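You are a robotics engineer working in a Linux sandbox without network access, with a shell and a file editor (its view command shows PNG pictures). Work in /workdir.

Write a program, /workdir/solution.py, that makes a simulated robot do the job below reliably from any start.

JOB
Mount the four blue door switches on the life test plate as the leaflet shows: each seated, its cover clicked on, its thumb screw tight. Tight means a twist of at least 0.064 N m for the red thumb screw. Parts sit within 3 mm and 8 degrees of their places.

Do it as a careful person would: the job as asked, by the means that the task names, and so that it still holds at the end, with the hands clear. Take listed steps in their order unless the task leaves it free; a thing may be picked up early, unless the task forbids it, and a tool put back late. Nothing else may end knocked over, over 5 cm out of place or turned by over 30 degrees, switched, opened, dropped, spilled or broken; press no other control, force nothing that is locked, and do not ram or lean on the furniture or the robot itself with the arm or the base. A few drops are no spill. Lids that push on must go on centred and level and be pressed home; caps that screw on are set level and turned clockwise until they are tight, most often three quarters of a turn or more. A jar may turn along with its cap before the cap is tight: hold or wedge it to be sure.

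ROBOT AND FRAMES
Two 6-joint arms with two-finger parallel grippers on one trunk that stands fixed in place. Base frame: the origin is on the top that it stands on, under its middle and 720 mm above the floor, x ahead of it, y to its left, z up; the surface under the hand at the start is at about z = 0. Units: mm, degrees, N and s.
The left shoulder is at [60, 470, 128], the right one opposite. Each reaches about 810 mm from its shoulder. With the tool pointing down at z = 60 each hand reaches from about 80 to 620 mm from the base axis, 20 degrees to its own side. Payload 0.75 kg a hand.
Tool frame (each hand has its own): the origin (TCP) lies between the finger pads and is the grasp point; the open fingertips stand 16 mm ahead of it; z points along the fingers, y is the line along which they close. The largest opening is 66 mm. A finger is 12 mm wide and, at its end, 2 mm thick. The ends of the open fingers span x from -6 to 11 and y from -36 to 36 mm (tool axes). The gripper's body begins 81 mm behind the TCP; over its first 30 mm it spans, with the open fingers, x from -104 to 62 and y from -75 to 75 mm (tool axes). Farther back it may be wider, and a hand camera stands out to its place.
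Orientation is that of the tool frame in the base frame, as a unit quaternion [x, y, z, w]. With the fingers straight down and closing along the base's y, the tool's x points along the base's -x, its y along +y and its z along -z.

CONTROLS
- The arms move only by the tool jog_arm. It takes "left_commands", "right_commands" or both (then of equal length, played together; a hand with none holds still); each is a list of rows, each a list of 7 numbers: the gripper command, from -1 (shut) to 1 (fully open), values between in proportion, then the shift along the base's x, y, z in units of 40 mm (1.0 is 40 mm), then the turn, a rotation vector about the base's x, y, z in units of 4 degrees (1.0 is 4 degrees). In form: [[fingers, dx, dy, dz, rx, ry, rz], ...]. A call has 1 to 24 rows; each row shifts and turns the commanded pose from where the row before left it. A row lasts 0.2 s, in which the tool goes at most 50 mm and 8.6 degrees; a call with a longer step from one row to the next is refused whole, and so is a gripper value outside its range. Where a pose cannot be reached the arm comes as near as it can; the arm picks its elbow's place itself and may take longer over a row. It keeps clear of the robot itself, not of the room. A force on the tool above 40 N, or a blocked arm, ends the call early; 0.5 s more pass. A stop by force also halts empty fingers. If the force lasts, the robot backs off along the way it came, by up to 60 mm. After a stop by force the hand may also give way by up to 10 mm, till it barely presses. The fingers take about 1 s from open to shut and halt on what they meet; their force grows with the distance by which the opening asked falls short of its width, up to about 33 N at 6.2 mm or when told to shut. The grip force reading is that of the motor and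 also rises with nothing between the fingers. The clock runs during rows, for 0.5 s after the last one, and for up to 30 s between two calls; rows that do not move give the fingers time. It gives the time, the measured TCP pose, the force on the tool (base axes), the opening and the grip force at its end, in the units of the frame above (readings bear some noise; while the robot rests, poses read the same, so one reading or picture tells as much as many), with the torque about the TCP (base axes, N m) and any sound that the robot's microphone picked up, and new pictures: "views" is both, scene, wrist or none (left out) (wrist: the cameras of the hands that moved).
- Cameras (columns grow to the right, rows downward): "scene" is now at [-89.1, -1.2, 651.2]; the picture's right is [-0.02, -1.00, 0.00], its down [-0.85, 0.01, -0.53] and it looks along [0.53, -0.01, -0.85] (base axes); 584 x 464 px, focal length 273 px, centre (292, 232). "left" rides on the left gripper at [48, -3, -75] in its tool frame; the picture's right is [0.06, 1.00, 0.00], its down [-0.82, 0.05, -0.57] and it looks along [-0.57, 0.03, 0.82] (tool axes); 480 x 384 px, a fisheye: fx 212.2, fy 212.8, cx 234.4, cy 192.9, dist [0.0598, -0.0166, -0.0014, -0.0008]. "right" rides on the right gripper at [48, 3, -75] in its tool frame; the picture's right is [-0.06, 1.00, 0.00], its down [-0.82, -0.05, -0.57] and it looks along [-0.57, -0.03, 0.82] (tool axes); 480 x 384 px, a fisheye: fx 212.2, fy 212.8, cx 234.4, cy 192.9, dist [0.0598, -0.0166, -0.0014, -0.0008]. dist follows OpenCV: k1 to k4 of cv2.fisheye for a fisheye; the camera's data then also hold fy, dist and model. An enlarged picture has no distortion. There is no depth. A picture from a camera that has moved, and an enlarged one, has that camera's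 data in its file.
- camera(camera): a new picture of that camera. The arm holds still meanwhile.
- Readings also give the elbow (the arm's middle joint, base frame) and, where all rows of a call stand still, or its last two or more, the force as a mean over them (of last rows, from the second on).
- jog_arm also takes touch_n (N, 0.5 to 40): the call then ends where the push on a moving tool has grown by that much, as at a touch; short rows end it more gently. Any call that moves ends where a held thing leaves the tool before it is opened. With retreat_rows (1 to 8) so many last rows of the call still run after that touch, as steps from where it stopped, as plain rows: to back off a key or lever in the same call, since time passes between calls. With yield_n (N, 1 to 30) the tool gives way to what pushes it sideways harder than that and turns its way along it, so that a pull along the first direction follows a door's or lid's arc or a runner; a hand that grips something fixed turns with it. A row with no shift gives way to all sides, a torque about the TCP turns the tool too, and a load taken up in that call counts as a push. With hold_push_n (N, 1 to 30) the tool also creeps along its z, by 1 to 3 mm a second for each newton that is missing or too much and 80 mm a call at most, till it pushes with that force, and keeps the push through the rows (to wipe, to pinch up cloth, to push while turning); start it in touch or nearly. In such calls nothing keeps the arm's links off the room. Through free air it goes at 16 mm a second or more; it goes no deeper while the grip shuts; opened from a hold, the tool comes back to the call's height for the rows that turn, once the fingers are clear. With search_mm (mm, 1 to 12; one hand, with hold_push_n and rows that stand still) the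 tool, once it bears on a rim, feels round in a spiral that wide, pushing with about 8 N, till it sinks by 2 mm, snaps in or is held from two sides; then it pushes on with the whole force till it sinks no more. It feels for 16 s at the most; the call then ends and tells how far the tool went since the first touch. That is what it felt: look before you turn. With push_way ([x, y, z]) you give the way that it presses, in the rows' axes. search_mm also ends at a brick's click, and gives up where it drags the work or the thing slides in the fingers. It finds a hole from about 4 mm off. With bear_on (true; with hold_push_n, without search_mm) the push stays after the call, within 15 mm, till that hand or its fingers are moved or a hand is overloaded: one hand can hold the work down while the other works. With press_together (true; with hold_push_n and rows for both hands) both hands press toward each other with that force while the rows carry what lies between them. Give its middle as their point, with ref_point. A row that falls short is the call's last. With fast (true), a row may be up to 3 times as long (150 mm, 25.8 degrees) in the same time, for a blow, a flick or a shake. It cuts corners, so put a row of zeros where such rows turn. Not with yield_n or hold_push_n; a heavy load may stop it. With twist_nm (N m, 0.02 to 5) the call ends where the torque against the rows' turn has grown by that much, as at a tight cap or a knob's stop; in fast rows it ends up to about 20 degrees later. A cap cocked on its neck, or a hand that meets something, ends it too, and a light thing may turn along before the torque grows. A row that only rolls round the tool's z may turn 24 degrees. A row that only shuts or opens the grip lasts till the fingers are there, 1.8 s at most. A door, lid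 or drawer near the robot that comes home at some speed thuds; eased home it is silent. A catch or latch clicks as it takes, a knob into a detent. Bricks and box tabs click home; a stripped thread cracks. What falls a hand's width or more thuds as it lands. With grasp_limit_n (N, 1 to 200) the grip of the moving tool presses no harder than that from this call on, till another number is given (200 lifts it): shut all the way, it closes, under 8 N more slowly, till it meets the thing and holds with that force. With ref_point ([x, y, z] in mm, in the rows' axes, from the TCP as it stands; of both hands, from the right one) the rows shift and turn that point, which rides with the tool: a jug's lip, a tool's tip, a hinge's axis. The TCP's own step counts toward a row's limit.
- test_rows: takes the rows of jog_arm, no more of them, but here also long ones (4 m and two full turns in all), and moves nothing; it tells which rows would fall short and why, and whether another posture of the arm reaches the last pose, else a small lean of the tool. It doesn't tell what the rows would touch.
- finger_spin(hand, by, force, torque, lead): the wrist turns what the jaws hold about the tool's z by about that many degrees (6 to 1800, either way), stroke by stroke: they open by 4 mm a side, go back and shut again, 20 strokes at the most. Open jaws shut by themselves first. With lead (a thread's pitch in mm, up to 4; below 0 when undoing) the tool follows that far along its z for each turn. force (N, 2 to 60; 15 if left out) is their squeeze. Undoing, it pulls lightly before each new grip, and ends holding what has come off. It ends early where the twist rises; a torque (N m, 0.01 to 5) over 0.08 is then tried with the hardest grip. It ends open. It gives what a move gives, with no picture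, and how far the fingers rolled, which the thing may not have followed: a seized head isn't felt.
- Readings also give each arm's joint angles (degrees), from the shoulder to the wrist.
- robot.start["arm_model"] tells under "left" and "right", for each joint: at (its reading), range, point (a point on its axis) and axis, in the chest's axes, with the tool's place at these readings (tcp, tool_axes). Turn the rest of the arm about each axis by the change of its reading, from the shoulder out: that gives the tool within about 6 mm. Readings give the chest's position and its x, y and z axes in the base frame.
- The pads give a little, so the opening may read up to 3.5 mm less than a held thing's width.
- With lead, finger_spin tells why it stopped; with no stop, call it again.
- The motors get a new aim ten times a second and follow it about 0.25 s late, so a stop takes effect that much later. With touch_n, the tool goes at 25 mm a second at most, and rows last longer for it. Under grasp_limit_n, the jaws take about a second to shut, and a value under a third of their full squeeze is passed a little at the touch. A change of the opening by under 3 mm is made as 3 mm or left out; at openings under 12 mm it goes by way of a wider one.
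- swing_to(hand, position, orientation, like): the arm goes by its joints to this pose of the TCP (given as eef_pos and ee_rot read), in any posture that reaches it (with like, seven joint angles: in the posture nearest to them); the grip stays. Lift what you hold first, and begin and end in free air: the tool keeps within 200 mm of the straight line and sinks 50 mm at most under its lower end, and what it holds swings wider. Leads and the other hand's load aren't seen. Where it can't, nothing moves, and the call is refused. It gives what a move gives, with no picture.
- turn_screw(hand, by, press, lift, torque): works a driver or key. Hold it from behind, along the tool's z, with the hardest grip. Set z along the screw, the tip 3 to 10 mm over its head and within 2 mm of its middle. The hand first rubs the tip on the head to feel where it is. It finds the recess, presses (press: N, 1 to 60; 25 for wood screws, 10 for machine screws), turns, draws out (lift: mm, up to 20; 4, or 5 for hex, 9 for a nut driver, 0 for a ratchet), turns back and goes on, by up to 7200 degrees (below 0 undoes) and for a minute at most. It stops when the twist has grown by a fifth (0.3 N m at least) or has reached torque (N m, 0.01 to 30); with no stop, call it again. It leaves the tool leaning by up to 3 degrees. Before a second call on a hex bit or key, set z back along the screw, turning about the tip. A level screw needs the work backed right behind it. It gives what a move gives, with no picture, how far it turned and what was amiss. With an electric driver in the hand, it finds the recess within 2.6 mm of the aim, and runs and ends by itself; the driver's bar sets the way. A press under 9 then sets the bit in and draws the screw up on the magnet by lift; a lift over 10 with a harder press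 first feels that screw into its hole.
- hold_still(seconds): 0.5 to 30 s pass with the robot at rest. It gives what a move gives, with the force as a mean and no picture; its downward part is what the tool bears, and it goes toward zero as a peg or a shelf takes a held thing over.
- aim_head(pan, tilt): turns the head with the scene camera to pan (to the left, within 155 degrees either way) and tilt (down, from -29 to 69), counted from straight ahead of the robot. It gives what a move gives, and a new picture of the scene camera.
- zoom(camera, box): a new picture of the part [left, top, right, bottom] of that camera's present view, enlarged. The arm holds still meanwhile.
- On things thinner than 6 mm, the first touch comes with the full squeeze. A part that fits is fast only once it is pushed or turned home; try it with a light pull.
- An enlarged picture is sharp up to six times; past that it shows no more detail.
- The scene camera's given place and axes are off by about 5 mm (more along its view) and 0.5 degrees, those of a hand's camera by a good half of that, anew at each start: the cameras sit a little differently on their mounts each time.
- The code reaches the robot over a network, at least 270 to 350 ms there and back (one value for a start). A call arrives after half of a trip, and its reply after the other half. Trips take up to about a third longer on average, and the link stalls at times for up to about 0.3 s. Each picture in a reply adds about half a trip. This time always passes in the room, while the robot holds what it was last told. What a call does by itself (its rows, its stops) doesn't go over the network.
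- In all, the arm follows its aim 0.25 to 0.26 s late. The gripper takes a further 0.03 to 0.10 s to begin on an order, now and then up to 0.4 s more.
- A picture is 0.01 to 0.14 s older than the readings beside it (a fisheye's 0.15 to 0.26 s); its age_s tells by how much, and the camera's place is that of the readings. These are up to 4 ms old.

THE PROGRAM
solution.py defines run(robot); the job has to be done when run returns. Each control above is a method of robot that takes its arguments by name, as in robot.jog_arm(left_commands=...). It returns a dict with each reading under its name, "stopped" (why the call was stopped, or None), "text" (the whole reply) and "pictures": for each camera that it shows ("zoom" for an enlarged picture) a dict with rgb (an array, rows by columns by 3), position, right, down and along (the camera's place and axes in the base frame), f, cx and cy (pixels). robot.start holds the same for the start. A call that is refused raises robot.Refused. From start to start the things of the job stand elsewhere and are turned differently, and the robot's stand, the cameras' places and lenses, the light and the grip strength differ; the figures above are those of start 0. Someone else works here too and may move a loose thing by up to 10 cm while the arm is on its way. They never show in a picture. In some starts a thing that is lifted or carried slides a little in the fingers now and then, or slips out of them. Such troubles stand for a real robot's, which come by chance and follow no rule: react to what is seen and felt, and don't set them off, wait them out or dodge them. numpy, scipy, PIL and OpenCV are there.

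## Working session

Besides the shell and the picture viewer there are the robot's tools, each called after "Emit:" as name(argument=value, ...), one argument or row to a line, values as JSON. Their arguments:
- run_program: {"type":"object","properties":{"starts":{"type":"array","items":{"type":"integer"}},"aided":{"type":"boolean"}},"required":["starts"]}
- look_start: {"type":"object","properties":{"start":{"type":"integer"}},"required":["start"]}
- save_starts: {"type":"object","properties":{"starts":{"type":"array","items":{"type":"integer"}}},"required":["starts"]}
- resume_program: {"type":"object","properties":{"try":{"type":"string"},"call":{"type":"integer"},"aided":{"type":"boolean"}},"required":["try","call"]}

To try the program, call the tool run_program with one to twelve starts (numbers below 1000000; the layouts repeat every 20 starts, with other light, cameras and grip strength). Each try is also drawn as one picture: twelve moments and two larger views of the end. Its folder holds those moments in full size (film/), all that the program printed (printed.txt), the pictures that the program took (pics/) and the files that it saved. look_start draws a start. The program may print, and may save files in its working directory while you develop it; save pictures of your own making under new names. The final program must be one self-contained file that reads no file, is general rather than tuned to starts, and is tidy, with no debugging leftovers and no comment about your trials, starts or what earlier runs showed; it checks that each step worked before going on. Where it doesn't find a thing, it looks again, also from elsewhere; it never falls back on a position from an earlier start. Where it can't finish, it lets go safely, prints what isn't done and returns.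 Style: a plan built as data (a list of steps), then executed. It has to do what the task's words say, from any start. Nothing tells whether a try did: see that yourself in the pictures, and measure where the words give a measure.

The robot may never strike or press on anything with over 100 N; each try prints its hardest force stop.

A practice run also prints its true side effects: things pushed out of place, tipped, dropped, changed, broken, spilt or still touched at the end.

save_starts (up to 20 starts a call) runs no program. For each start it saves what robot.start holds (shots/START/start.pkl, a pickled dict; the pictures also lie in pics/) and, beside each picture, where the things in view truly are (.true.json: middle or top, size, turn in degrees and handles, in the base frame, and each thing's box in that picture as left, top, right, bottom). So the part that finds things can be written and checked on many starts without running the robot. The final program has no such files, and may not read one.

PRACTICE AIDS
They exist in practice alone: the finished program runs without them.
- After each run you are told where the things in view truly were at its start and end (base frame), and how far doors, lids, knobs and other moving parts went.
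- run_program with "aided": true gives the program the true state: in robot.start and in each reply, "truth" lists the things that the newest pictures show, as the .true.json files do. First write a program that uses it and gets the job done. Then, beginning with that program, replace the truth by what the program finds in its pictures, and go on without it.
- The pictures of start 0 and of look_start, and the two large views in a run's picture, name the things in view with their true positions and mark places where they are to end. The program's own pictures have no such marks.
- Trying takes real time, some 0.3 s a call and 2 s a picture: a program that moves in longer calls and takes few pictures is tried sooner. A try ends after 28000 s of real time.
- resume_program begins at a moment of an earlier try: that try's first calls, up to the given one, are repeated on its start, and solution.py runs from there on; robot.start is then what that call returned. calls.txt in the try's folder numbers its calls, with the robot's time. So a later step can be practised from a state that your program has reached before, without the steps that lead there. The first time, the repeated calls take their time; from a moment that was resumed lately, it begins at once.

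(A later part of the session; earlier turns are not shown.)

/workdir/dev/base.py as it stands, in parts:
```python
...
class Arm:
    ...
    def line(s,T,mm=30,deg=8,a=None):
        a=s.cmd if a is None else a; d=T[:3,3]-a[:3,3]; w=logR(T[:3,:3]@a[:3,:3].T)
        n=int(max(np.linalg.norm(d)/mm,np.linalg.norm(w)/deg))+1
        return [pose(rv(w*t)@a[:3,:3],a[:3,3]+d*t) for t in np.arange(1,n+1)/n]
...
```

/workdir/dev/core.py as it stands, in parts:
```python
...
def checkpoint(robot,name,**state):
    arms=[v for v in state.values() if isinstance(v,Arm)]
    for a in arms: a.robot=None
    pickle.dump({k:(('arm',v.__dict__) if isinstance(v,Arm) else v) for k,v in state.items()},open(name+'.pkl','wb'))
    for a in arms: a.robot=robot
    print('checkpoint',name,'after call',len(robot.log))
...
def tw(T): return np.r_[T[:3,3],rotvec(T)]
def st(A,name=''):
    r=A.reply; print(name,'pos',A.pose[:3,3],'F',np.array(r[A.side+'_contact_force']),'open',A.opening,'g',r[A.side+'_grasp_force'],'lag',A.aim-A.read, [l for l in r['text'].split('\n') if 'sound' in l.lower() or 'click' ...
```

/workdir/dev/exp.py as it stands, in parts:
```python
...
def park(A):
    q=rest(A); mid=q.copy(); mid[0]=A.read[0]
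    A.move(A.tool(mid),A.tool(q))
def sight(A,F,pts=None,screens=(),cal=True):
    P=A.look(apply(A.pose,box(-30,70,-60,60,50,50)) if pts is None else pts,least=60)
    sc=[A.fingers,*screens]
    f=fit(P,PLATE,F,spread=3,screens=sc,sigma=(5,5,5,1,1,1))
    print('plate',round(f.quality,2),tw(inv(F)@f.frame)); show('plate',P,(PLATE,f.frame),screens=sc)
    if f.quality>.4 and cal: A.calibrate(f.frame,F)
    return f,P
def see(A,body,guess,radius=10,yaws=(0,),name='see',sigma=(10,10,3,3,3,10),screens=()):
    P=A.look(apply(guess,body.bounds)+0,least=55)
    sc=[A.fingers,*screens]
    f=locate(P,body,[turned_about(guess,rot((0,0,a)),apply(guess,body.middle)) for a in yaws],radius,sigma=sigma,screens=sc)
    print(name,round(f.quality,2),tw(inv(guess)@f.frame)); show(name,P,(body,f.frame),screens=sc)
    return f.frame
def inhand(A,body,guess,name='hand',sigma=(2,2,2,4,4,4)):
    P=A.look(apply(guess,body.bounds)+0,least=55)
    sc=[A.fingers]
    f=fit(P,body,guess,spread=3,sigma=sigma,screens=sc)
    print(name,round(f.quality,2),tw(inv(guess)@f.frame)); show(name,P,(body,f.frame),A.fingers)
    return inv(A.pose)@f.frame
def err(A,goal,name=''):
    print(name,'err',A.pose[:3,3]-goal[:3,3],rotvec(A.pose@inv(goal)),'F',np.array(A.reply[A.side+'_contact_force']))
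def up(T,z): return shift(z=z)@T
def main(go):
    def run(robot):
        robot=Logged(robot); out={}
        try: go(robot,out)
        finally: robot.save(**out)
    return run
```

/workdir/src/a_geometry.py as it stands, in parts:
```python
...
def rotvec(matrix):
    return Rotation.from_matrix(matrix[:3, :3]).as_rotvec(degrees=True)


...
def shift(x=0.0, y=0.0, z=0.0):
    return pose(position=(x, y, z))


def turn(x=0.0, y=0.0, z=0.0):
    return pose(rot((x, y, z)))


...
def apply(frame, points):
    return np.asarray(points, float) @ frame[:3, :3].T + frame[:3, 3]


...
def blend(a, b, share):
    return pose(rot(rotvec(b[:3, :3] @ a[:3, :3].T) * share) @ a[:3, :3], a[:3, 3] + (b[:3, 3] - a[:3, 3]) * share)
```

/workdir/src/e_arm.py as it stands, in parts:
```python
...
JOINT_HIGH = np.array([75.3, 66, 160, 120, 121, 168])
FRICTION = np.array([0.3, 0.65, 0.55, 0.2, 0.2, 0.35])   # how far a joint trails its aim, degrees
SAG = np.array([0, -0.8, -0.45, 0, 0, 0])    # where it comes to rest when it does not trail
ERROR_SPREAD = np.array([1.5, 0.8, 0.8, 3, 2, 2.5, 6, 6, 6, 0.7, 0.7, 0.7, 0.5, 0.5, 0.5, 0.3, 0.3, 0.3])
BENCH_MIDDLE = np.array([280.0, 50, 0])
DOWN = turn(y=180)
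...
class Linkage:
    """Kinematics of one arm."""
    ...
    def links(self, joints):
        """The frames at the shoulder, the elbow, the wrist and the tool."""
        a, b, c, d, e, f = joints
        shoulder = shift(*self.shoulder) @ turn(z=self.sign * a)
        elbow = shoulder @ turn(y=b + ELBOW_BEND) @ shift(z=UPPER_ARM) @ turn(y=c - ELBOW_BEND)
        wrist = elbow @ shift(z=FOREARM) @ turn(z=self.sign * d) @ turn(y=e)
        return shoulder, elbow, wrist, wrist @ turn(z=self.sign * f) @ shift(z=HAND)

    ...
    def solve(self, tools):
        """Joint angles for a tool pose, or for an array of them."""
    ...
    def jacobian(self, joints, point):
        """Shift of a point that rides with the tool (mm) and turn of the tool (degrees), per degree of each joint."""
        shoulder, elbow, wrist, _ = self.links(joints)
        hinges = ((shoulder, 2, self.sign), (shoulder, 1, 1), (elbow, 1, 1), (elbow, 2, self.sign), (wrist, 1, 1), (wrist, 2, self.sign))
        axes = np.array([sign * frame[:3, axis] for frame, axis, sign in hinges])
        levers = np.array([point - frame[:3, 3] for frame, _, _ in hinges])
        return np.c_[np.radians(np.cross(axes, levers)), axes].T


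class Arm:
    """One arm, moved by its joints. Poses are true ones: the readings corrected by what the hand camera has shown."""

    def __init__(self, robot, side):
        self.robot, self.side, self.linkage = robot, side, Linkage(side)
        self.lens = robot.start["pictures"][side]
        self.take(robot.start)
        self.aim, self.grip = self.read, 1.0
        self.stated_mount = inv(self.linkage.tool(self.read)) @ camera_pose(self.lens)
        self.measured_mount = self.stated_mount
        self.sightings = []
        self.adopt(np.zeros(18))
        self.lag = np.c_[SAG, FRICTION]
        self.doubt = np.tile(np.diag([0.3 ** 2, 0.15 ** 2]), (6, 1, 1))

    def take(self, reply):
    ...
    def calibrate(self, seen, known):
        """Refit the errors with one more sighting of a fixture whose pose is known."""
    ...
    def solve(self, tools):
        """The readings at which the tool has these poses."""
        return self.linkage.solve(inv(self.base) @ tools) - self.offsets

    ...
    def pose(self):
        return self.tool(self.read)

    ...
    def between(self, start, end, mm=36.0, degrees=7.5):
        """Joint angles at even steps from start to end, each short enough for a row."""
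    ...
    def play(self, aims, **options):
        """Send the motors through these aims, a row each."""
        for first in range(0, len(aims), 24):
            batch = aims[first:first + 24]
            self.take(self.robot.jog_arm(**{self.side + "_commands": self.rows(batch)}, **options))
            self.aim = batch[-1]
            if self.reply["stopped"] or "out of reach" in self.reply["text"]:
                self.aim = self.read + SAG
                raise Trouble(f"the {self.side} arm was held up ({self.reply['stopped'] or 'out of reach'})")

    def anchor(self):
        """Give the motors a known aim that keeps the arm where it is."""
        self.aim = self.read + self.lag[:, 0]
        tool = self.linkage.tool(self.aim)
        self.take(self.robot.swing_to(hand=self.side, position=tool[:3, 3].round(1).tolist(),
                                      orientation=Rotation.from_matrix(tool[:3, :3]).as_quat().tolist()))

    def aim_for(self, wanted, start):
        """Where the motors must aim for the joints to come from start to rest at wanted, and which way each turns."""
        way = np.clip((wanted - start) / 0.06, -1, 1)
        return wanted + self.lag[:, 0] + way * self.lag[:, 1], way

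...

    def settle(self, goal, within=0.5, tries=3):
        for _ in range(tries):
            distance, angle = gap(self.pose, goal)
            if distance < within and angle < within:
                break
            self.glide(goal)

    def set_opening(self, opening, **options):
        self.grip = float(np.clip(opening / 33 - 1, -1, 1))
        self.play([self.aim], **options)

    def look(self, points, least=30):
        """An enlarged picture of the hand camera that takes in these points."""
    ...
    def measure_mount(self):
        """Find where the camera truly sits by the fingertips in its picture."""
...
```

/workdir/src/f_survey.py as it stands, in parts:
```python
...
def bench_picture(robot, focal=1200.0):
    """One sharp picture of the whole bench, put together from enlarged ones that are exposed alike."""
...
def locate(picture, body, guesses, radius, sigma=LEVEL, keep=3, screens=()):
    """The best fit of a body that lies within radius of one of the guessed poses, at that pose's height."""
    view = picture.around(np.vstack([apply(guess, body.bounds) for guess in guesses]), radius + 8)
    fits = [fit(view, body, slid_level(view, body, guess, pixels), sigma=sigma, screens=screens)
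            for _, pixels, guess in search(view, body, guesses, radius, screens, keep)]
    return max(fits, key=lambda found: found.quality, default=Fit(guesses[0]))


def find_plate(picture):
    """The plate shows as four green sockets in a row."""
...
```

```bash
cd /workdir; python3 - <<'EOF'
p='src/e_arm.py'; s=open(p).read()
s=s.replace('''FRICTION = np.array([0.3, 0.65, 0.55, 0.2, 0.2, 0.35])   # how far a joint trails its aim, degrees
SAG = np.array([0, -0.8, -0.45, 0, 0, 0])    # where it comes to rest when it does not trail
''','''SAG = np.array([0, 0.215, 0.17, 0.95, 0.62, 0])             # how far a joint sags, degrees for each N m of weight
FRICTION = np.array([0.29, 0.145, 0.25, 0.12, 0.12, 0.27])  # how far it trails its aim, degrees
LOAD_FRICTION = np.array([0, 0.093, 0.093, 0.2, 0.2, 0])    # and how much farther for each N m
''')
s=s.replace('''        return np.c_[np.radians(np.cross(axes, levers)), axes].T
''','''        return np.c_[np.radians(np.cross(axes, levers)), axes].T

    def lag(self, joints):
        """How far the motors must aim ahead of the joints against the arm's weight, and against friction."""
        shoulder, elbow, wrist, tool = (frame[:3, 3] for frame in self.links(joints))
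        torque = np.zeros(6)
        for weight, point, count in ((5.9, (shoulder + elbow) / 2, 2), (6.9, (elbow + wrist) / 2, 4), (6.4, 0.58 * wrist + 0.42 * tool, 6)):
            torque[:count] -= weight * np.degrees(self.jacobian(joints, point)[2, :count]) / 1000
        return -SAG * torque, FRICTION + LOAD_FRICTION * np.abs(torque)
''')
s=s.replace('''        self.lag = np.c_[SAG, FRICTION]
        self.doubt = np.tile(np.diag([0.3 ** 2, 0.15 ** 2]), (6, 1, 1))
''','')
s=s.replace("self.aim = self.read + SAG","self.aim = self.aim_for(self.read, 0)").replace("self.aim = self.read + self.lag[:, 0]","self.aim = self.aim_for(self.read, 0)")
a=s.index('    def aim_for('); b=s.index('    def settle(')
s=s[:a]+'''    def aim_for(self, wanted, way):
        """Where the motors must aim for the joints to come to rest at wanted, turning that way (-1 to 1)."""
        sag, friction = self.linkage.lag(wanted)
        return wanted + sag + way * friction

    def move(self, *goals, mm=36.0, degrees=7.5):
        """Go through tool poses in free air."""
        aims, start = [self.aim], self.read
        for wanted in self.solve(np.array(goals)):
            aims += self.between(aims[-1], self.aim_for(wanted, np.clip((wanted - start) / 0.2, -1, 1)), mm, degrees)
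            start = wanted
        self.play(aims[1:])

    def glide(self, goal, mm=5.0):
        """Go to a near pose in a straight line, taking up the joints' friction at once."""
        distance, angle = gap(self.pose, goal)
        count = int(max(distance / mm, angle / (0.6 * mm))) + 1
        path = self.solve(np.array([blend(self.pose, goal, k / count) for k in range(count + 1)]))
        way = np.clip((path[-1] - path[0]) / 0.2, -1, 1)
        aims = [self.aim_for(wanted, way * (1 if k else 0.8)) for k, wanted in enumerate(path)]
        self.play(self.between(self.aim, aims[0]) + aims[1:])

'''+s[b:]
open(p,'w').write(s)
EOF
cat > solution.py <<'EOF'
import sys; sys.path.insert(0,'/workdir/dev')
from exp import *
def go(robot,out):
    L,R=Arm(robot,'left'),Arm(robot,'right'); D=out['D']=[]; rng=np.random.default_rng(int(robot.start['left_eef_pos'][0]*10)%1000)
    for A in (L,R): A.anchor(); park(A)
    A=L
    T=shift(300,100,130)@DOWN; A.move(T); q0=A.read
    J=lambda:np.array(A.reply[A.side+'_joint angles'])[[0,1,3,4,5,6]]
    for n in range(160):
        v=n%4; d=rng.uniform(.05,.7,6)*np.where(rng.random(6)<.5-.15*(A.read-q0),1,-1); on=rng.random(6)<.6
        b,j0,a0=A.read,J(),A.aim; w=np.sign(d); fin=A.aim_for(b+d,w)
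        seq={0:[fin],1:[A.aim_for(b,.7*w),fin],2:[A.aim_for(b,.7*w),fin+.2*w,A.aim_for(b+d,.5*w)],3:[A.aim_for(b,.7*w)]+[A.aim_for(b+d*k/4,w) for k in (1,2,3,4)]}[v]
        seq=[np.where(on,a,A.aim_for(b,0)) for a in seq]
        A.play(A.between(A.aim,seq[0])+seq[1:]); D.append((v,on,d,b,A.read,j0,J(),a0,A.aim))
run=main(go)
EOF
```

```text
(no output)
```

Emit:
run_program(
  starts=[0,7],
)

```text
start 0: the program ran to its end; ended at 249 s after 165 calls; force stops 0; side effects: none; picture: runs/020_start0/film.png
truly, at the start (base frame, mm): blue door switch middle [144.0, 188.0, 8.0], turned -172.0 degrees; blue door switch middle [338.0, 334.0, 14.0], turned 157.0 degrees; blue door switch middle [440.0, 180.0, 8.0], turned -134.0 degrees; blue door switch middle [181.0, 288.0, 8.0], turned 122.0 degrees; grey switch cover middle [349.0, -103.0, 8.0], turned -22.0 degrees; red thumb screw middle [464.0, -62.0, 10.0], turned 23.0 degrees; grey switch cover middle [199.0, -109.0, 8.0], turned 41.0 degrees; red thumb screw middle [313.0, -226.0, 10.0], turned -30.0 degrees; grey switch cover middle [422.0, -143.0, 8.0], turned -11.0 degrees; red thumb screw middle [141.0, 76.0, 10.0], turned -107.0 degrees; grey switch cover middle [276.0, -162.0, 8.0], turned -32.0 degrees; red thumb screw middle [209.0, 10.0, 10.0], turned 51.0 degrees; black rubber boot middle [388.0, -570.0, 11.0], turned -90.0 degrees; leaflet middle [587.0, -470.0, 133.0], turned -90.0 degrees; coil spring middle [373.0, -319.0, 23.0], turned -90.0 degrees; brown switch housing middle [290.0, -568.0, 18.0], turned -78.0 degrees
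truly, at the end (base frame, mm): blue door switch middle [144.0, 188.0, 8.0], turned -172.0 degrees; blue door switch middle [338.0, 334.0, 14.0], turned 157.0 degrees; blue door switch middle [440.0, 180.0, 8.0], turned -134.0 degrees; blue door switch middle [181.0, 288.0, 8.0], turned 122.0 degrees; grey switch cover middle [349.0, -103.0, 8.0], turned -22.0 degrees; red thumb screw middle [464.0, -62.0, 10.0], turned 23.0 degrees; grey switch cover middle [199.0, -109.0, 8.0], turned 41.0 degrees; red thumb screw middle [313.0, -226.0, 10.0], turned -30.0 degrees; grey switch cover middle [422.0, -143.0, 8.0], turned -11.0 degrees; red thumb screw middle [141.0, 76.0, 10.0], turned -107.0 degrees; grey switch cover middle [276.0, -162.0, 8.0], turned -32.0 degrees; red thumb screw middle [209.0, 10.0, 10.0], turned 51.0 degrees; screw holder middle [418.0, 50.0, 8.0], turned -90.0 degrees; switch plunger middle [442.0, 181.0, 32.0], slid to 0.0 (shut 0.0, open 8.0); switch carrier middle [343.0, 250.0, 8.0], turned -90.0 degrees; switch plunger middle [147.0, 188.0, 32.0], slid to 0.0 (shut 0.0, open 8.0)
truly, parts that move: switch plunger slides from 0 (shut) to 8 (open) mm: 0 at the start, 0 to 0 on the way, 0 at the end; boot tip slides from 0 (shut) to 4 (open) mm: 0 at the start, 0 to 0 on the way, 0 at the end

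start 7: the program ran to its end; ended at 237 s after 165 calls; force stops 0; side effects: none; picture: runs/020_start7/film.png
truly, at the start (base frame, mm): blue door switch middle [169.0, 131.0, 8.0], turned 72.0 degrees; blue door switch middle [110.0, 106.0, 14.0], turned 76.0 degrees; blue door switch middle [359.0, 252.0, 11.0], turned -169.0 degrees; blue door switch middle [155.0, 255.0, 8.0], turned -45.0 degrees; grey switch cover middle [342.0, -129.0, 8.0], turned -175.0 degrees; red thumb screw middle [345.0, 14.0, 10.0], turned -111.0 degrees; grey switch cover middle [451.0, -169.0, 8.0], turned 52.0 degrees; red thumb screw middle [256.0, 192.0, 13.0], turned -163.0 degrees; grey switch cover middle [236.0, 41.0, 8.0], turned 89.0 degrees; red thumb screw middle [431.0, -74.0, 10.0], turned -32.0 degrees; grey switch cover middle [263.0, -61.0, 8.0], turned -124.0 degrees; red thumb screw middle [361.0, -28.0, 10.0], turned 163.0 degrees; boot tip middle [271.0, -49.0, 18.0], slid to 0.0 (shut 0.0, open 4.0); boot tip middle [356.0, -128.0, 18.0], slid to 0.0 (shut 0.0, open 4.0); switch plunger middle [366.0, 253.0, 34.0], slid to 0.0 (shut 0.0, open 8.0); boot tip middle [235.0, 27.0, 18.0], slid to 0.0 (shut 0.0, open 4.0)
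truly, at the end (base frame, mm): blue door switch middle [169.0, 131.0, 8.0], turned 72.0 degrees; blue door switch middle [110.0, 106.0, 14.0], turned 76.0 degrees; blue door switch middle [359.0, 252.0, 11.0], turned -169.0 degrees; blue door switch middle [155.0, 255.0, 8.0], turned -45.0 degrees; grey switch cover middle [342.0, -129.0, 8.0], turned -175.0 degrees; red thumb screw middle [345.0, 14.0, 10.0], turned -111.0 degrees; grey switch cover middle [451.0, -169.0, 8.0], turned 52.0 degrees; red thumb screw middle [256.0, 192.0, 13.0], turned -163.0 degrees; grey switch cover middle [236.0, 41.0, 8.0], turned 89.0 degrees; red thumb screw middle [431.0, -74.0, 10.0], turned -32.0 degrees; grey switch cover middle [263.0, -61.0, 8.0], turned -124.0 degrees; red thumb screw middle [361.0, -28.0, 10.0], turned 163.0 degrees; boot tip middle [235.0, 27.0, 18.0], slid to 0.0 (shut 0.0, open 4.0); screw holder middle [418.0, 150.0, 8.0], turned -90.0 degrees; switch plunger middle [168.0, 128.0, 32.0], slid to 0.0 (shut 0.0, open 8.0); switch plunger middle [366.0, 253.0, 34.0], slid to 0.0 (shut 0.0, open 8.0)
truly, parts that move: boot tip slides from 0 (shut) to 4 (open) mm: 0 at the start, 0 to 0 on the way, 0 at the end; switch plunger slides from 0 (shut) to 8 (open) mm: 0 at the start, 0 to 0 on the way, 0 at the end
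```

```bash
cd /workdir; cat > dev/lag2.py <<'EOF'
import sys,glob; sys.path.insert(0,'/workdir/dev')
from core import *
import matplotlib
EOF
python3 - <<'EOF'
import pickle,glob,numpy as np,cv2
np.set_printoptions(precision=2,suppress=True,linewidth=200)
D=sum((pickle.load(open(p,'rb'))['D'] for p in sorted(glob.glob('runs/020*/log.pkl'))),[])
v,on,d,b,r,j0,j,a0,a=(np.array([x[k] for x in D]) for k in range(9))
got=((r-b)+(j-j0))/2
img=np.full((4*220,6*220,3),255,np.uint8)
for var in range(4):
    for k in range(6):
        m=(v==var)&on[:,k]; x=np.abs(d[m,k]); y=got[m,k]*np.sign(d[m,k])
        o=np.array([k*220+20,var*220+200]); P=lambda x,y:tuple((o+np.array([x,-y])*180).astype(int))
        cv2.line(img,P(0,0),P(1,1),(200,200,200)); cv2.line(img,P(0,0),P(1,0),(0,0,0)); cv2.line(img,P(0,0),P(0,1),(0,0,0))
        for xx,yy,s in zip(x,y,np.sign(d[m,k])): cv2.circle(img,P(xx,yy),2,(255,0,0) if s>0 else (0,0,255),-1)
        cv2.putText(img,'v%d q%d %.2f %.2f'%(var,k+1,(y-x).mean(),(y-x).std()),P(.05,1),0,.45,(0,0,0))
print('off joints',[got[~on[:,k],k].std().round(3) for k in range(6)])
cv2.imwrite('pics/m.png',img)
EOF
```

```text
off joints [np.float64(0.03), np.float64(0.048), np.float64(0.074), np.float64(0.092), np.float64(0.193), np.float64(0.072)]
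```

View /workdir/pics/m.png

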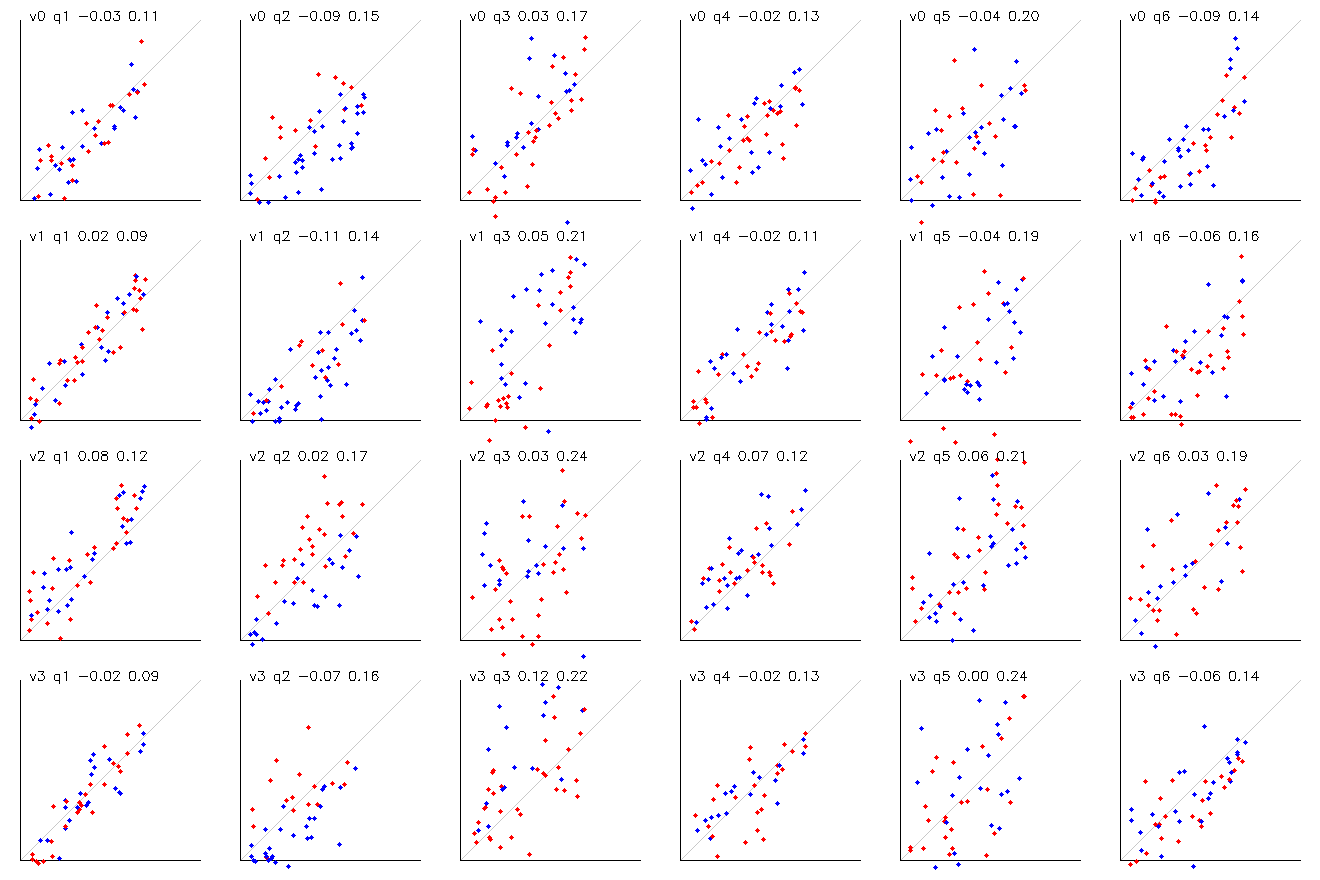

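```bash
cd /workdir; cat > dev/lag2.py <<'EOF'
import sys,glob; sys.path.insert(0,'/workdir/dev')
from core import *
D=sum((pickle.load(open(p,'rb'))['D'] for p in sorted(glob.glob('runs/020*/log.pkl'))),[])
v,on,d,b,r,j0,j,a0,a=(np.array([x[k] for x in D]) for k in range(9))
L=Linkage('left'); want=d*on; e=(j-j0)-want
print(np.corrcoef(e.T)); print(e.std(0))
lag=a-j-np.array([L.lag(q)[0] for q in j]); 
for k in range(6):
    X=np.c_[np.ones(len(e)),want,np.sign(want),j0[:,k]-b[:,k],(a0-j0)[:,k]]
    c=np.linalg.lstsq(X,e[:,k],rcond=None)[0]; print(k,c,(e[:,k]-X@c).std())
m=~on[:,4]; print(np.sort(lag[m,4])); 
# periodicity of q5 lag against aim
for k in range(6):
  y=lag[:,k]-np.sign(want[:,k])*L.lag(j[0])[1][k]; y=y-y.mean()
  for name,x in (('aim',a[:,k]),('q',j[:,k])):
    P=np.geomspace(.22,6,900); s=[abs((y*np.exp(2j*np.pi*x/p)).mean())*2 for p in P]; print(k,name,P[np.argmax(s)].round(3),np.max(s).round(3),y.std().round(3),end=' | ')
  print()
for i in range(20,45): print(on[i]*1,want[i],j[i]-j0[i],lag[i])
EOF
python3 dev/lag2.py
```

```text
[[ 1.   -0.02  0.01 -0.42 -0.04  0.31]
 [-0.02  1.   -0.32 -0.05  0.34 -0.05]
 [ 0.01 -0.32  1.    0.04 -0.53 -0.1 ]
 [-0.42 -0.05  0.04  1.   -0.03 -0.27]
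 [-0.04  0.34 -0.53 -0.03  1.    0.07]
 [ 0.31 -0.05 -0.1  -0.27  0.07  1.  ]]
[0.1  0.12 0.17 0.13 0.21 0.15]
0 [-0.    0.04  0.03 -0.05  0.04 -0.    0.04 -0.   -0.01  0.02  0.01 -0.   -0.01 -0.59  0.03] 0.09011587822557522
1 [ 0.03 -0.   -0.24  0.    0.04 -0.04  0.04 -0.01  0.05  0.   -0.01  0.   -0.01 -0.7   0.02] 0.11062718194895277
2 [-0.   -0.    0.06 -0.11 -0.01  0.15 -0.   -0.01  0.01  0.11 -0.   -0.04  0.01 -0.44 -0.  ] 0.15587791510055574
3 [ 0.05  0.02  0.01 -0.01 -0.19  0.05 -0.   -0.    0.   -0.01  0.08 -0.01 -0.01 -0.88  0.  ] 0.11029700713259365
4 [ 0.02 -0.03 -0.1  -0.1  -0.06 -0.11 -0.05  0.03  0.02  0.04  0.02  0.05  0.01 -0.87 -0.32] 0.18570390237742201
5 [-0.04  0.05  0.01 -0.01  0.01 -0.02 -0.17  0.    0.01  0.01 -0.    0.01  0.02 -0.84  0.07] 0.12666500745753254
[-0.53 -0.48 -0.43 -0.36 -0.35 -0.35 -0.31 -0.31 -0.3  -0.28 -0.28 -0.26 -0.26 -0.26 -0.25 -0.25 -0.25 -0.24 -0.24 -0.23 -0.23 -0.19 -0.19 -0.18 -0.17 -0.17 -0.17 -0.17 -0.17 -0.17 -0.16 -0.16 -0.15
 -0.15 -0.15 -0.15 -0.14 -0.12 -0.12 -0.12 -0.12 -0.12 -0.11 -0.1  -0.1  -0.1  -0.09 -0.09 -0.08 -0.07 -0.07 -0.07 -0.07 -0.07 -0.07 -0.06 -0.06 -0.06 -0.05 -0.05 -0.05 -0.05 -0.05 -0.04 -0.04 -0.03
 -0.03 -0.03 -0.03 -0.01 -0.01 -0.   -0.    0.    0.01  0.01  0.01  0.01  0.01  0.02  0.02  0.02  0.02  0.02  0.03  0.03  0.04  0.04  0.04  0.06  0.06  0.07  0.08  0.08  0.08  0.1   0.1   0.11  0.12
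  0.12  0.12  0.12  0.13  0.13  0.13  0.13  0.14  0.15  0.15  0.16  0.17  0.18  0.18  0.24  0.24  0.24  0.25  0.25  0.26  0.27  0.29  0.31  0.34  0.42  0.42  0.46  0.47]
0 aim 0.354 0.031 0.128 | 0 q 0.22 0.021 0.128 | 
1 aim 2.349 0.042 0.182 | 1 q 2.908 0.032 0.182 | 
2 aim 0.794 0.043 0.206 | 2 q 5.978 0.049 0.206 | 
3 aim 4.638 0.027 0.124 | 3 q 5.237 0.044 0.124 | 
4 aim 6.0 0.076 0.206 | 4 q 6.0 0.105 0.206 | 
5 aim 0.337 0.032 0.15 | 5 q 0.452 0.046 0.15 | 
[1 1 1 1 0 1] [ 0.31 -0.17 -0.34 -0.13 -0.    0.25] [ 0.1 -0.2 -0.5 -0.1  0.2  0.2] [ 0.51 -0.75 -0.13 -0.18 -0.31  0.35]
[1 0 0 1 0 1] [-0.56 -0.   -0.    0.69  0.    0.68] [-0.4 -0.1 -0.1  0.5  0.1  0.8] [-0.43  0.1   0.14  0.29 -0.16  0.21]
[1 0 0 1 1 1] [ 0.21 -0.    0.   -0.06 -0.3  -0.19] [ 0.2  0.   0.  -0.1 -0.2 -0.5] [ 0.16 -0.01  0.07 -0.05 -0.23  0.18]
[1 0 1 0 0 1] [ 0.55  0.   -0.19  0.    0.    0.12] [ 0.3  0.  -0.5  0.1  0.3  0.1] [ 0.47 -0.03 -0.08 -0.13 -0.26  0.24]
[1 1 0 1 1 0] [ 0.1  -0.58 -0.    0.24 -0.41 -0.  ] [ 0.2 -0.5  0.   0.1 -0.3  0. ] [ 0.26 -0.77  0.13  0.16 -0.23  0.06]
[1 0 0 0 0 1] [-0.11  0.    0.    0.    0.   -0.34] [ 0.  -0.1  0.  -0.1 -0.2  0. ] [-0.37  0.03  0.04  0.06  0.24 -0.66]
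[1 0 0 0 0 1] [-0.06 -0.   -0.    0.    0.   -0.51] [-0.1  0.   0.   0.   0.1 -0.6] [-0.06 -0.05  0.07 -0.08 -0.03 -0.05]
[0 1 1 1 1 0] [-0.    0.64 -0.16 -0.39 -0.62 -0.  ] [ 0.   0.5 -0.4 -0.7 -0.3  0. ] [ 0.02  0.69 -0.15  0.05 -0.39  0.13]
[1 1 1 1 0 1] [ 0.2   0.07  0.26 -0.35  0.   -0.47] [ 0.2  0.1  0.3 -0.3  0.  -0.3] [ 0.28  0.53  0.62 -0.17 -0.   -0.44]
[0 0 1 1 0 1] [ 0.   -0.   -0.56  0.61 -0.   -0.48] [ 0.   0.  -0.6  0.4  0.1 -0.3] [-0.02 -0.09 -0.33  0.28 -0.17 -0.45]
[0 1 1 1 1 1] [ 0.    0.4  -0.26  0.26 -0.68  0.16] [ 0.   0.3 -0.4  0.2 -0.7  0.2] [ 0.03  0.35  0.01  0.16 -0.12  0.09]
[0 1 0 0 1 1] [ 0.   -0.07  0.    0.   -0.38  0.61] [ 0.  -0.3  0.   0.  -0.4  0.5] [ 0.04 -0.53  0.2  -0.01 -0.26  0.52]
[1 0 1 1 1 0] [-0.69  0.    0.52  0.12 -0.35  0.  ] [-0.6  0.   0.8  0.2 -0.5  0. ] [-0.33 -0.09  0.38 -0.01  0.03  0.  ]
[1 0 1 0 0 1] [-0.44  0.   -0.16  0.   -0.    0.34] [-0.5  0.   0.1  0.   0.   0. ] [-0.26 -0.1  -0.63 -0.02 -0.03  0.58]
[1 1 0 1 1 0] [ 0.67 -0.68  0.   -0.42  0.17  0.  ] [ 0.8 -0.8 -0.1 -0.6  0.2  0.2] [ 0.1  -0.36  0.28  0.   -0.13 -0.02]
[1 0 0 0 0 1] [-0.07 -0.    0.   -0.   -0.   -0.33] [ 0.   0.   0.   0.  -0.2  0. ] [-0.3  -0.07  0.17 -0.15  0.13 -0.41]
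[1 1 0 0 0 1] [0.45 0.65 0.   0.   0.   0.32] [ 0.3  0.4  0.   0.  -0.1  0.2] [ 0.43  0.82  0.17 -0.02  0.04  0.38]
[1 1 0 0 1 0] [-0.31  0.49  0.    0.    0.65 -0.  ] [-0.3  0.3  0.   0.1  0.7  0. ] [-0.28  0.7   0.31 -0.16 -0.1   0.13]
[0 1 1 1 1 0] [ 0.    0.13  0.36  0.09 -0.07 -0.  ] [-0.1  0.   0.8  0.1 -0.3  0. ] [ 0.02  0.29 -0.03  0.01  0.04  0.04]
[1 0 1 0 1 0] [ 0.15 -0.   -0.18 -0.   -0.27  0.  ] [ 0.1  0.  -0.5  0.  -0.1  0. ] [ 0.4  -0.14 -0.1  -0.05 -0.4   0.07]
[0 1 1 1 1 0] [-0.    0.56  0.35  0.64 -0.69  0.  ] [ 0.   0.6  0.3  0.7 -0.6  0. ] [ 0.07  0.48  0.7   0.01 -0.17  0.07]
[1 1 1 1 1 0] [-0.35 -0.23  0.68  0.57  0.25 -0.  ] [-0.3 -0.2  0.6  0.5  0.5  0. ] [-0.29 -0.81  0.7   0.16 -0.16  0.01]
[0 1 1 0 1 0] [-0.   -0.4  -0.22  0.    0.65 -0.  ] [ 0.  -0.5 -0.5  0.   0.8  0. ] [-0.   -0.33  0.05  0.   -0.08  0.1 ]
[0 1 1 0 0 0] [-0.   -0.43  0.1   0.   -0.   -0.  ] [ 0.  -0.3  0.2  0.   0.1  0. ] [-0.02 -0.83  0.57  0.07 -0.16  0.06]
[1 0 1 1 1 1] [ 0.17 -0.    0.19 -0.1   0.06 -0.48] [ 0.  -0.1  0.2  0.   0.3 -0.3] [ 0.45  0.01  0.58 -0.15 -0.09 -0.37]
```

```bash
cd /workdir; cat >> dev/lag2.py <<'EOF'
print('cartesian')
E=np.array([np.r_[L.tool(x)[:3,3]-L.tool(y+w)[:3,3],rotvec(L.tool(x)@inv(L.tool(y+w)))] for x,y,w in zip(r,b,want)])
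for var in range(4): print(var,E[v==var].std(0))
for n in range(7): print(n,(on.sum(1)==n).sum(),E[on.sum(1)==n].std(0) if (on.sum(1)==n).any() else '')
for name,m in (('q3 off',~on[:,2]),('q2,q3 off',~on[:,1]&~on[:,2]),('q1 off',~on[:,0]),('q5 off',~on[:,4]),('3,5 off',~on[:,4]&~on[:,2])): print(name,E[m].std(0))
EOF
python3 dev/lag2.py | sed -n '/cartesian/,$p'
```

```text
cartesian
0 [0.59 0.56 0.95 0.18 0.14 0.17]
1 [0.58 0.63 1.02 0.2  0.15 0.15]
2 [0.83 0.92 0.94 0.21 0.17 0.14]
3 [0.61 0.64 1.03 0.2  0.15 0.14]
0 3 [0.22 0.09 0.12 0.09 0.09 0.05]
1 7 [0.48 0.5  0.67 0.14 0.09 0.08]
2 52 [0.55 0.73 1.   0.22 0.16 0.13]
3 82 [0.68 0.72 1.09 0.19 0.15 0.15]
4 97 [0.67 0.63 0.98 0.21 0.16 0.15]
5 62 [0.69 0.7  0.97 0.19 0.15 0.15]
6 17 [0.71 0.78 0.64 0.14 0.12 0.17]
q3 off [0.64 0.65 0.92 0.22 0.17 0.15]
q2,q3 off [0.52 0.77 0.44 0.18 0.15 0.14]
q1 off [0.51 0.65 1.06 0.2  0.15 0.13]
q5 off [0.61 0.65 0.98 0.19 0.16 0.14]
3,5 off [0.62 0.6  0.92 0.2  0.18 0.14]
```

```bash
cd /workdir; python3 - <<'EOF'
p='src/e_arm.py'; s=open(p).read()
a=s.index('    def settle('); b=s.index('    def set_opening(')
s=s[:a]+'''    def settle(self, goal, point, within=0.8, height=1.5, tries=6):
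        """Glide to a pose till a point of the tool frame lies that near to its place, sideways and in height."""
        for _ in range(tries):
            self.glide(goal)
            miss = apply(self.pose, point) - apply(goal, point)
            if norm(miss[:2]) < within and abs(miss[2]) < height:
                break

    def relax(self):
        """Stop pushing."""
        self.play(self.between(self.aim, self.aim_for(self.read, 0), mm=8))

'''+s[b:]
open(p,'w').write(s)
EOF
cat >> dev/exp.py <<'EOF'
def startup(robot,sides='LR'):
    L,R=Arm(robot,'left'),Arm(robot,'right')
    for A in (L,R): A.anchor(); park(A)
    robot.aim_head(pan=0,tilt=62)
    P=bench_picture(robot)
    f=find_plate(P); F=shift(*f.frame[:2,3])@turn(z=rotvec(f.frame)[2]); print('plate',tw(f.frame))
    for A in (R,L):
        if A.side[0].upper() not in sides: continue
        print('mount',A.measure_mount(),tw(A.mount@inv(A.stated_mount)))
        views=[(0,0,0,40),(-70,-15,0,20),(70,-10,10,0),(180,10,-10,30)] if A is L else [(0,0,0,-70),(70,-15,0,-60),(140,0,10,-70),(-50,15,0,-70)]
        for k,(yaw,pitch,roll,y) in enumerate(views):
            T=shift(*apply(F,[10,y,25]))@turn(z=yaw)@DOWN@turn(y=pitch)@turn(x=roll)@shift(z=-85)
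            A.move(T); A.play([A.aim])
            P=A.look(apply(A.pose,box(-30,70,-60,60,50,50)),least=80); sc=[A.fingers]
            if k==0: f=locate(P,PLATE,[F@turn(z=a) for a in (-5,-2.5,0,2.5,5)],30,sigma=(30,30,30,6,6,6),screens=sc)
            else: f=locate(P,PLATE,[F],14,sigma=(10,10,10,3,3,3),screens=sc,keep=1)
            f=fit(P,PLATE,f.frame,spread=1.5,screens=sc); print('plate',round(f.quality,2),tw(inv(F)@f.frame))
            if f.quality>.4: A.calibrate(f.frame,F)
        if A is R: park(A)
    return L,R,F
def world(F,x,y,z=0,true=(301,50)): return F@shift(x-true[0],y-true[1],z)
def pick(A,body,S,grasp,opening,hover=45,name='',height=1.0):
    A.grip=opening/33-1
    U=A.pose; U[2,3]=max(U[2,3],110)
    A.move(U,up(S@grasp,90),S@grasp@shift(z=-hover)); A.play([A.aim])
    S=see(A,body,S,yaws=(-6,0,6),name=name)
    G=S@grasp
    A.glide(G@shift(z=-12)); err(A,G@shift(z=-12),12)
    A.glide(G@shift(z=-3)); err(A,G@shift(z=-3),3)
    A.settle(G,(3,0,16),within=1.2,height=height); err(A,G,'settled')
    A.set_opening(0); st(A,'shut')
    A.glide(up(G,30)); err(A,up(G,30)); st(A)
    return inhand(A,body,A.pose@inv(grasp))
def put_switch(A,F,H,y):
    seat=F@shift(0,y,13); T=seat@inv(H)
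    A.move(up(A.pose,50),up(T,80),up(T,30)); A.play([A.aim])
    sight(A,F,screens=[(SWITCH,A.pose@H)])
    H=inhand(A,SWITCH,A.pose@H); foot=H[:3,3]
    at=lambda x,z:seat@shift(x,0,z)@inv(H)
    A.settle(at(-.5,18),foot); err(A,at(-.5,18),18)
    for x,z in ((-1,10),(-2,4),(-2,-2)):
        A.glide(at(x,z),mm=3); err(A,at(0,0),z)
    A.relax(); err(A,at(0,0),'relaxed')
    A.set_opening(30); st(A,'open')
    A.glide(up(T,40))
    see(A,SWITCH,seat,radius=3,screens=[(PLATE,F)])
EOF
cat > solution.py <<'EOF'
import sys; sys.path.insert(0,'/workdir/dev')
from exp import *
def go(robot,out):
    L,R,F=startup(robot)
    checkpoint(robot,'cal',L=L,R=R,F=F)
    A=L
    H=pick(A,SWITCH,world(F,338,334)@turn(z=157)@shift(x=-14),shift(6,0,34)@turn(z=180)@DOWN@shift(x=-2.5),36)
    put_switch(A,F,H,-78)
    H=pick(A,SWITCH,world(F,181,288,8)@turn(z=122)@turn(y=29)@shift(-14,0,-14),shift(6,0,25)@turn(y=-15)@shift(z=9)@turn(z=180)@DOWN@shift(x=-2.5),36)
    put_switch(A,F,H,-26)
    checkpoint(robot,'seated',L=L,R=R,F=F)
run=main(go)
EOF
```

```text
(no output)
```

Emit:
run_program(
  starts=[0],
)

```text
start 0: the program ran to its end; ended at 164 s after 89 calls; force stops 0; side effects: none; picture: runs/021_start0/film.png
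truly, at the start (base frame, mm): blue door switch middle [144.0, 188.0, 8.0], turned -172.0 degrees; blue door switch middle [338.0, 334.0, 14.0], turned 157.0 degrees; blue door switch middle [440.0, 180.0, 8.0], turned -134.0 degrees; blue door switch middle [181.0, 288.0, 8.0], turned 122.0 degrees; grey switch cover middle [349.0, -103.0, 8.0], turned -22.0 degrees; red thumb screw middle [464.0, -62.0, 10.0], turned 23.0 degrees; grey switch cover middle [199.0, -109.0, 8.0], turned 41.0 degrees; red thumb screw middle [313.0, -226.0, 10.0], turned -30.0 degrees; grey switch cover middle [422.0, -143.0, 8.0], turned -11.0 degrees; red thumb screw middle [141.0, 76.0, 10.0], turned -107.0 degrees; grey switch cover middle [276.0, -162.0, 8.0], turned -32.0 degrees; red thumb screw middle [209.0, 10.0, 10.0], turned 51.0 degrees; black rubber boot middle [388.0, -570.0, 11.0], turned -90.0 degrees; leaflet middle [587.0, -470.0, 133.0], turned -90.0 degrees; coil spring middle [373.0, -319.0, 23.0], turned -90.0 degrees; brown switch housing middle [290.0, -568.0, 18.0], turned -78.0 degrees
truly, at the end (base frame, mm): blue door switch middle [144.0, 188.0, 8.0], turned -172.0 degrees; blue door switch middle [314.0, -28.0, 28.0], turned -1.0 degrees; blue door switch middle [440.0, 180.0, 8.0], turned -134.0 degrees; blue door switch middle [314.0, 24.0, 28.0], turned 0.0 degrees; grey switch cover middle [349.0, -103.0, 8.0], turned -22.0 degrees; red thumb screw middle [464.0, -62.0, 10.0], turned 23.0 degrees; grey switch cover middle [199.0, -109.0, 8.0], turned 41.0 degrees; red thumb screw middle [313.0, -226.0, 10.0], turned -30.0 degrees; grey switch cover middle [422.0, -143.0, 8.0], turned -11.0 degrees; red thumb screw middle [141.0, 76.0, 10.0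], turned -107.0 degrees; grey switch cover middle [276.0, -162.0, 8.0], turned -32.0 degrees; red thumb screw middle [209.0, 10.0, 10.0], turned 51.0 degrees; switch plunger middle [300.0, 24.0, 47.0], slid to 0.0 (shut 0.0, open 8.0); switch plunger middle [300.0, -28.0, 47.0], slid to 0.0 (shut 0.0, open 8.0); screw holder middle [418.0, 50.0, 8.0], turned -90.0 degrees; boot tip middle [337.0, -98.0, 18.0], slid to 0.0 (shut 0.0, open 4.0)
truly, parts that move: switch plunger slides from 0 (shut) to 8 (open) mm: 0 at the start, 0 to 0 on the way, 0 at the end; boot tip slides from 0 (shut) to 4 (open) mm: 0 at the start, 0 to 0 on the way, 0 at the end
63  0.19 -0.04 -0.04 -0.01]
plate 0.7 [-0.06  0.93 -0.17 -0.13  0.1   0.1 ]
plate 0.74 [ 0.51 -0.08 -0.04 -0.12 -0.22 -0.04]
checkpoint cal after call 41
 0.77 [-1.17 -0.62 -2.26  0.15 -0.65 -0.57]
12 err [-0.37 -0.82  0.04] [ 0.1  -0.04  0.05] F [ 0.9 -0.7  1. ]
3 err [-1.03 -0.14  0.88] [ 0.08 -0.15  0.06] F [ 0.3 -0.8  0.6]
settled err [-0.81 -0.14  0.86] [ 0.16  0.18 -0.07] F [-1.1  0.2  0.6]
shut pos [351.19 330.79  32.47] F [-0.3 -1.1  0.9] open 16.4 g 33.9 lag [-0.31 -0.25 -0.29  0.15 -0.13 -0.29] 
 err [-0.8   0.86  0.87] [ 0.09 -0.03 -0.1 ] F [ 0.2 -0.2 -1.5]
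 pos [349.9  331.97  62.65] F [ 0.2 -0.2 -1.5] open 16.4 g 33.2 lag [ 0.   -1.01 -1.05  0.15  0.01  0.04] 
hand 0.59 [-0.54 -0.01 -1.17  0.38  0.28  0.72]
plate 0.72 [ 0.03  0.35  0.36  0.34 -0.18 -0.07]
hand 0.57 [ 0.37 -0.79  1.32 -1.29  1.13  0.23]
18 err [ 0.06  0.39 -0.99] [0.05 0.02 0.06] F [ 1.1 -1.7 -0.1]
10 err [ 0.02 -0.11 12.67] [-0.52 -0.32 -0.05] F [ 2.1 -1.7  5.1]
4 err [ 0.07 -0.82  7.01] [-0.75 -0.43 -0.04] F [ 2.1 -2.1  1.9]
-2 err [-0.07 -0.72  1.91] [-0.76 -0.43  0.08] F [ 1.9 -2.   2.4]
relaxed err [ 0.33 -1.02  0.82] [-0.87 -0.43 -0.03] F [ 2.1 -2.8  0.3]
open pos [308.64 -28.36  47.87] F [ 1.2 -1.9  0.8] open 30.4 g 0.0 lag [ 0.   -1.57 -0.61  0.03  0.32  0.1 ] 
see 0.68 [-0.51 -0.78  0.5  -1.3   0.82 -0.82]
 0.8 [-0.88 -1.01 -1.   -0.94  0.1   0.46]
12 err [-1.7   0.73 -0.48] [ 0.29  0.05 -0.21] F [-0.4  0.4  1.6]
3 err [-1.2  -0.13 -0.55] [-0.06 -0.01  0.24] F [ 0.2 -0.7  1.3]
settled err [-0.59  0.3  -0.44] [0.06 0.17 0.24] F [-0.8 -0.5  1.2]
shut pos [184.3  285.72  29.69] F [-0.9  0.4  0.6] open 16.4 g 33.2 lag [-0.33 -0.26 -0.41  0.11 -0.37 -0.45] 
 err [-1.11  0.81 -0.35] [ 0.23  0.2  -0.15] F [-0.5 -0.6 -1.8]
 pos [183.58 286.23  60.  ] F [-0.5 -0.6 -1.8] open 16.4 g 33.1 lag [-0.02 -0.53 -0.97  0.02 -0.22 -0.13] 
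hand 0.6 [-1.54  0.57  1.08  0.97  0.06 -0.38]
plate 0.55 [ 0.17 -0.19  0.14  0.16  0.24  0.01]
hand 0.59 [ 0.33  0.58  0.21  0.82 -0.33  0.69]
18 err [-0.38 -0.47 -0.56] [-0.04 -0.07 -0.22] F [ 0.7 -2.4 -0.6]
10 err [-0.09  0.52 11.43] [-0.08 -0.41  0.13] F [ 1.  -1.2  1.8]
4 err [0.07 0.41 6.14] [-0.07 -0.29  0.02] F [1.5 0.6 1.2]
-2 err [-0.11  0.6   0.56] [-0.19 -0.4   0.01] F [ 1.8 -0.7  2.7]
relaxed err [-0.1   0.8   0.55] [-0.07 -0.29  0.02] F [ 1.2 -0.9 -0.4]
open pos [307.1   25.66  45.45] F [-0.1 -0.9 -0.6] open 30.4 g 0.1 lag [ 0.02 -1.43 -0.29 -0.05 -0.3   0.03] 
see 0.77 [-0.51  0.27  0.38 -0.47  0.68  0.46]
checkpoint seated after call 89
```

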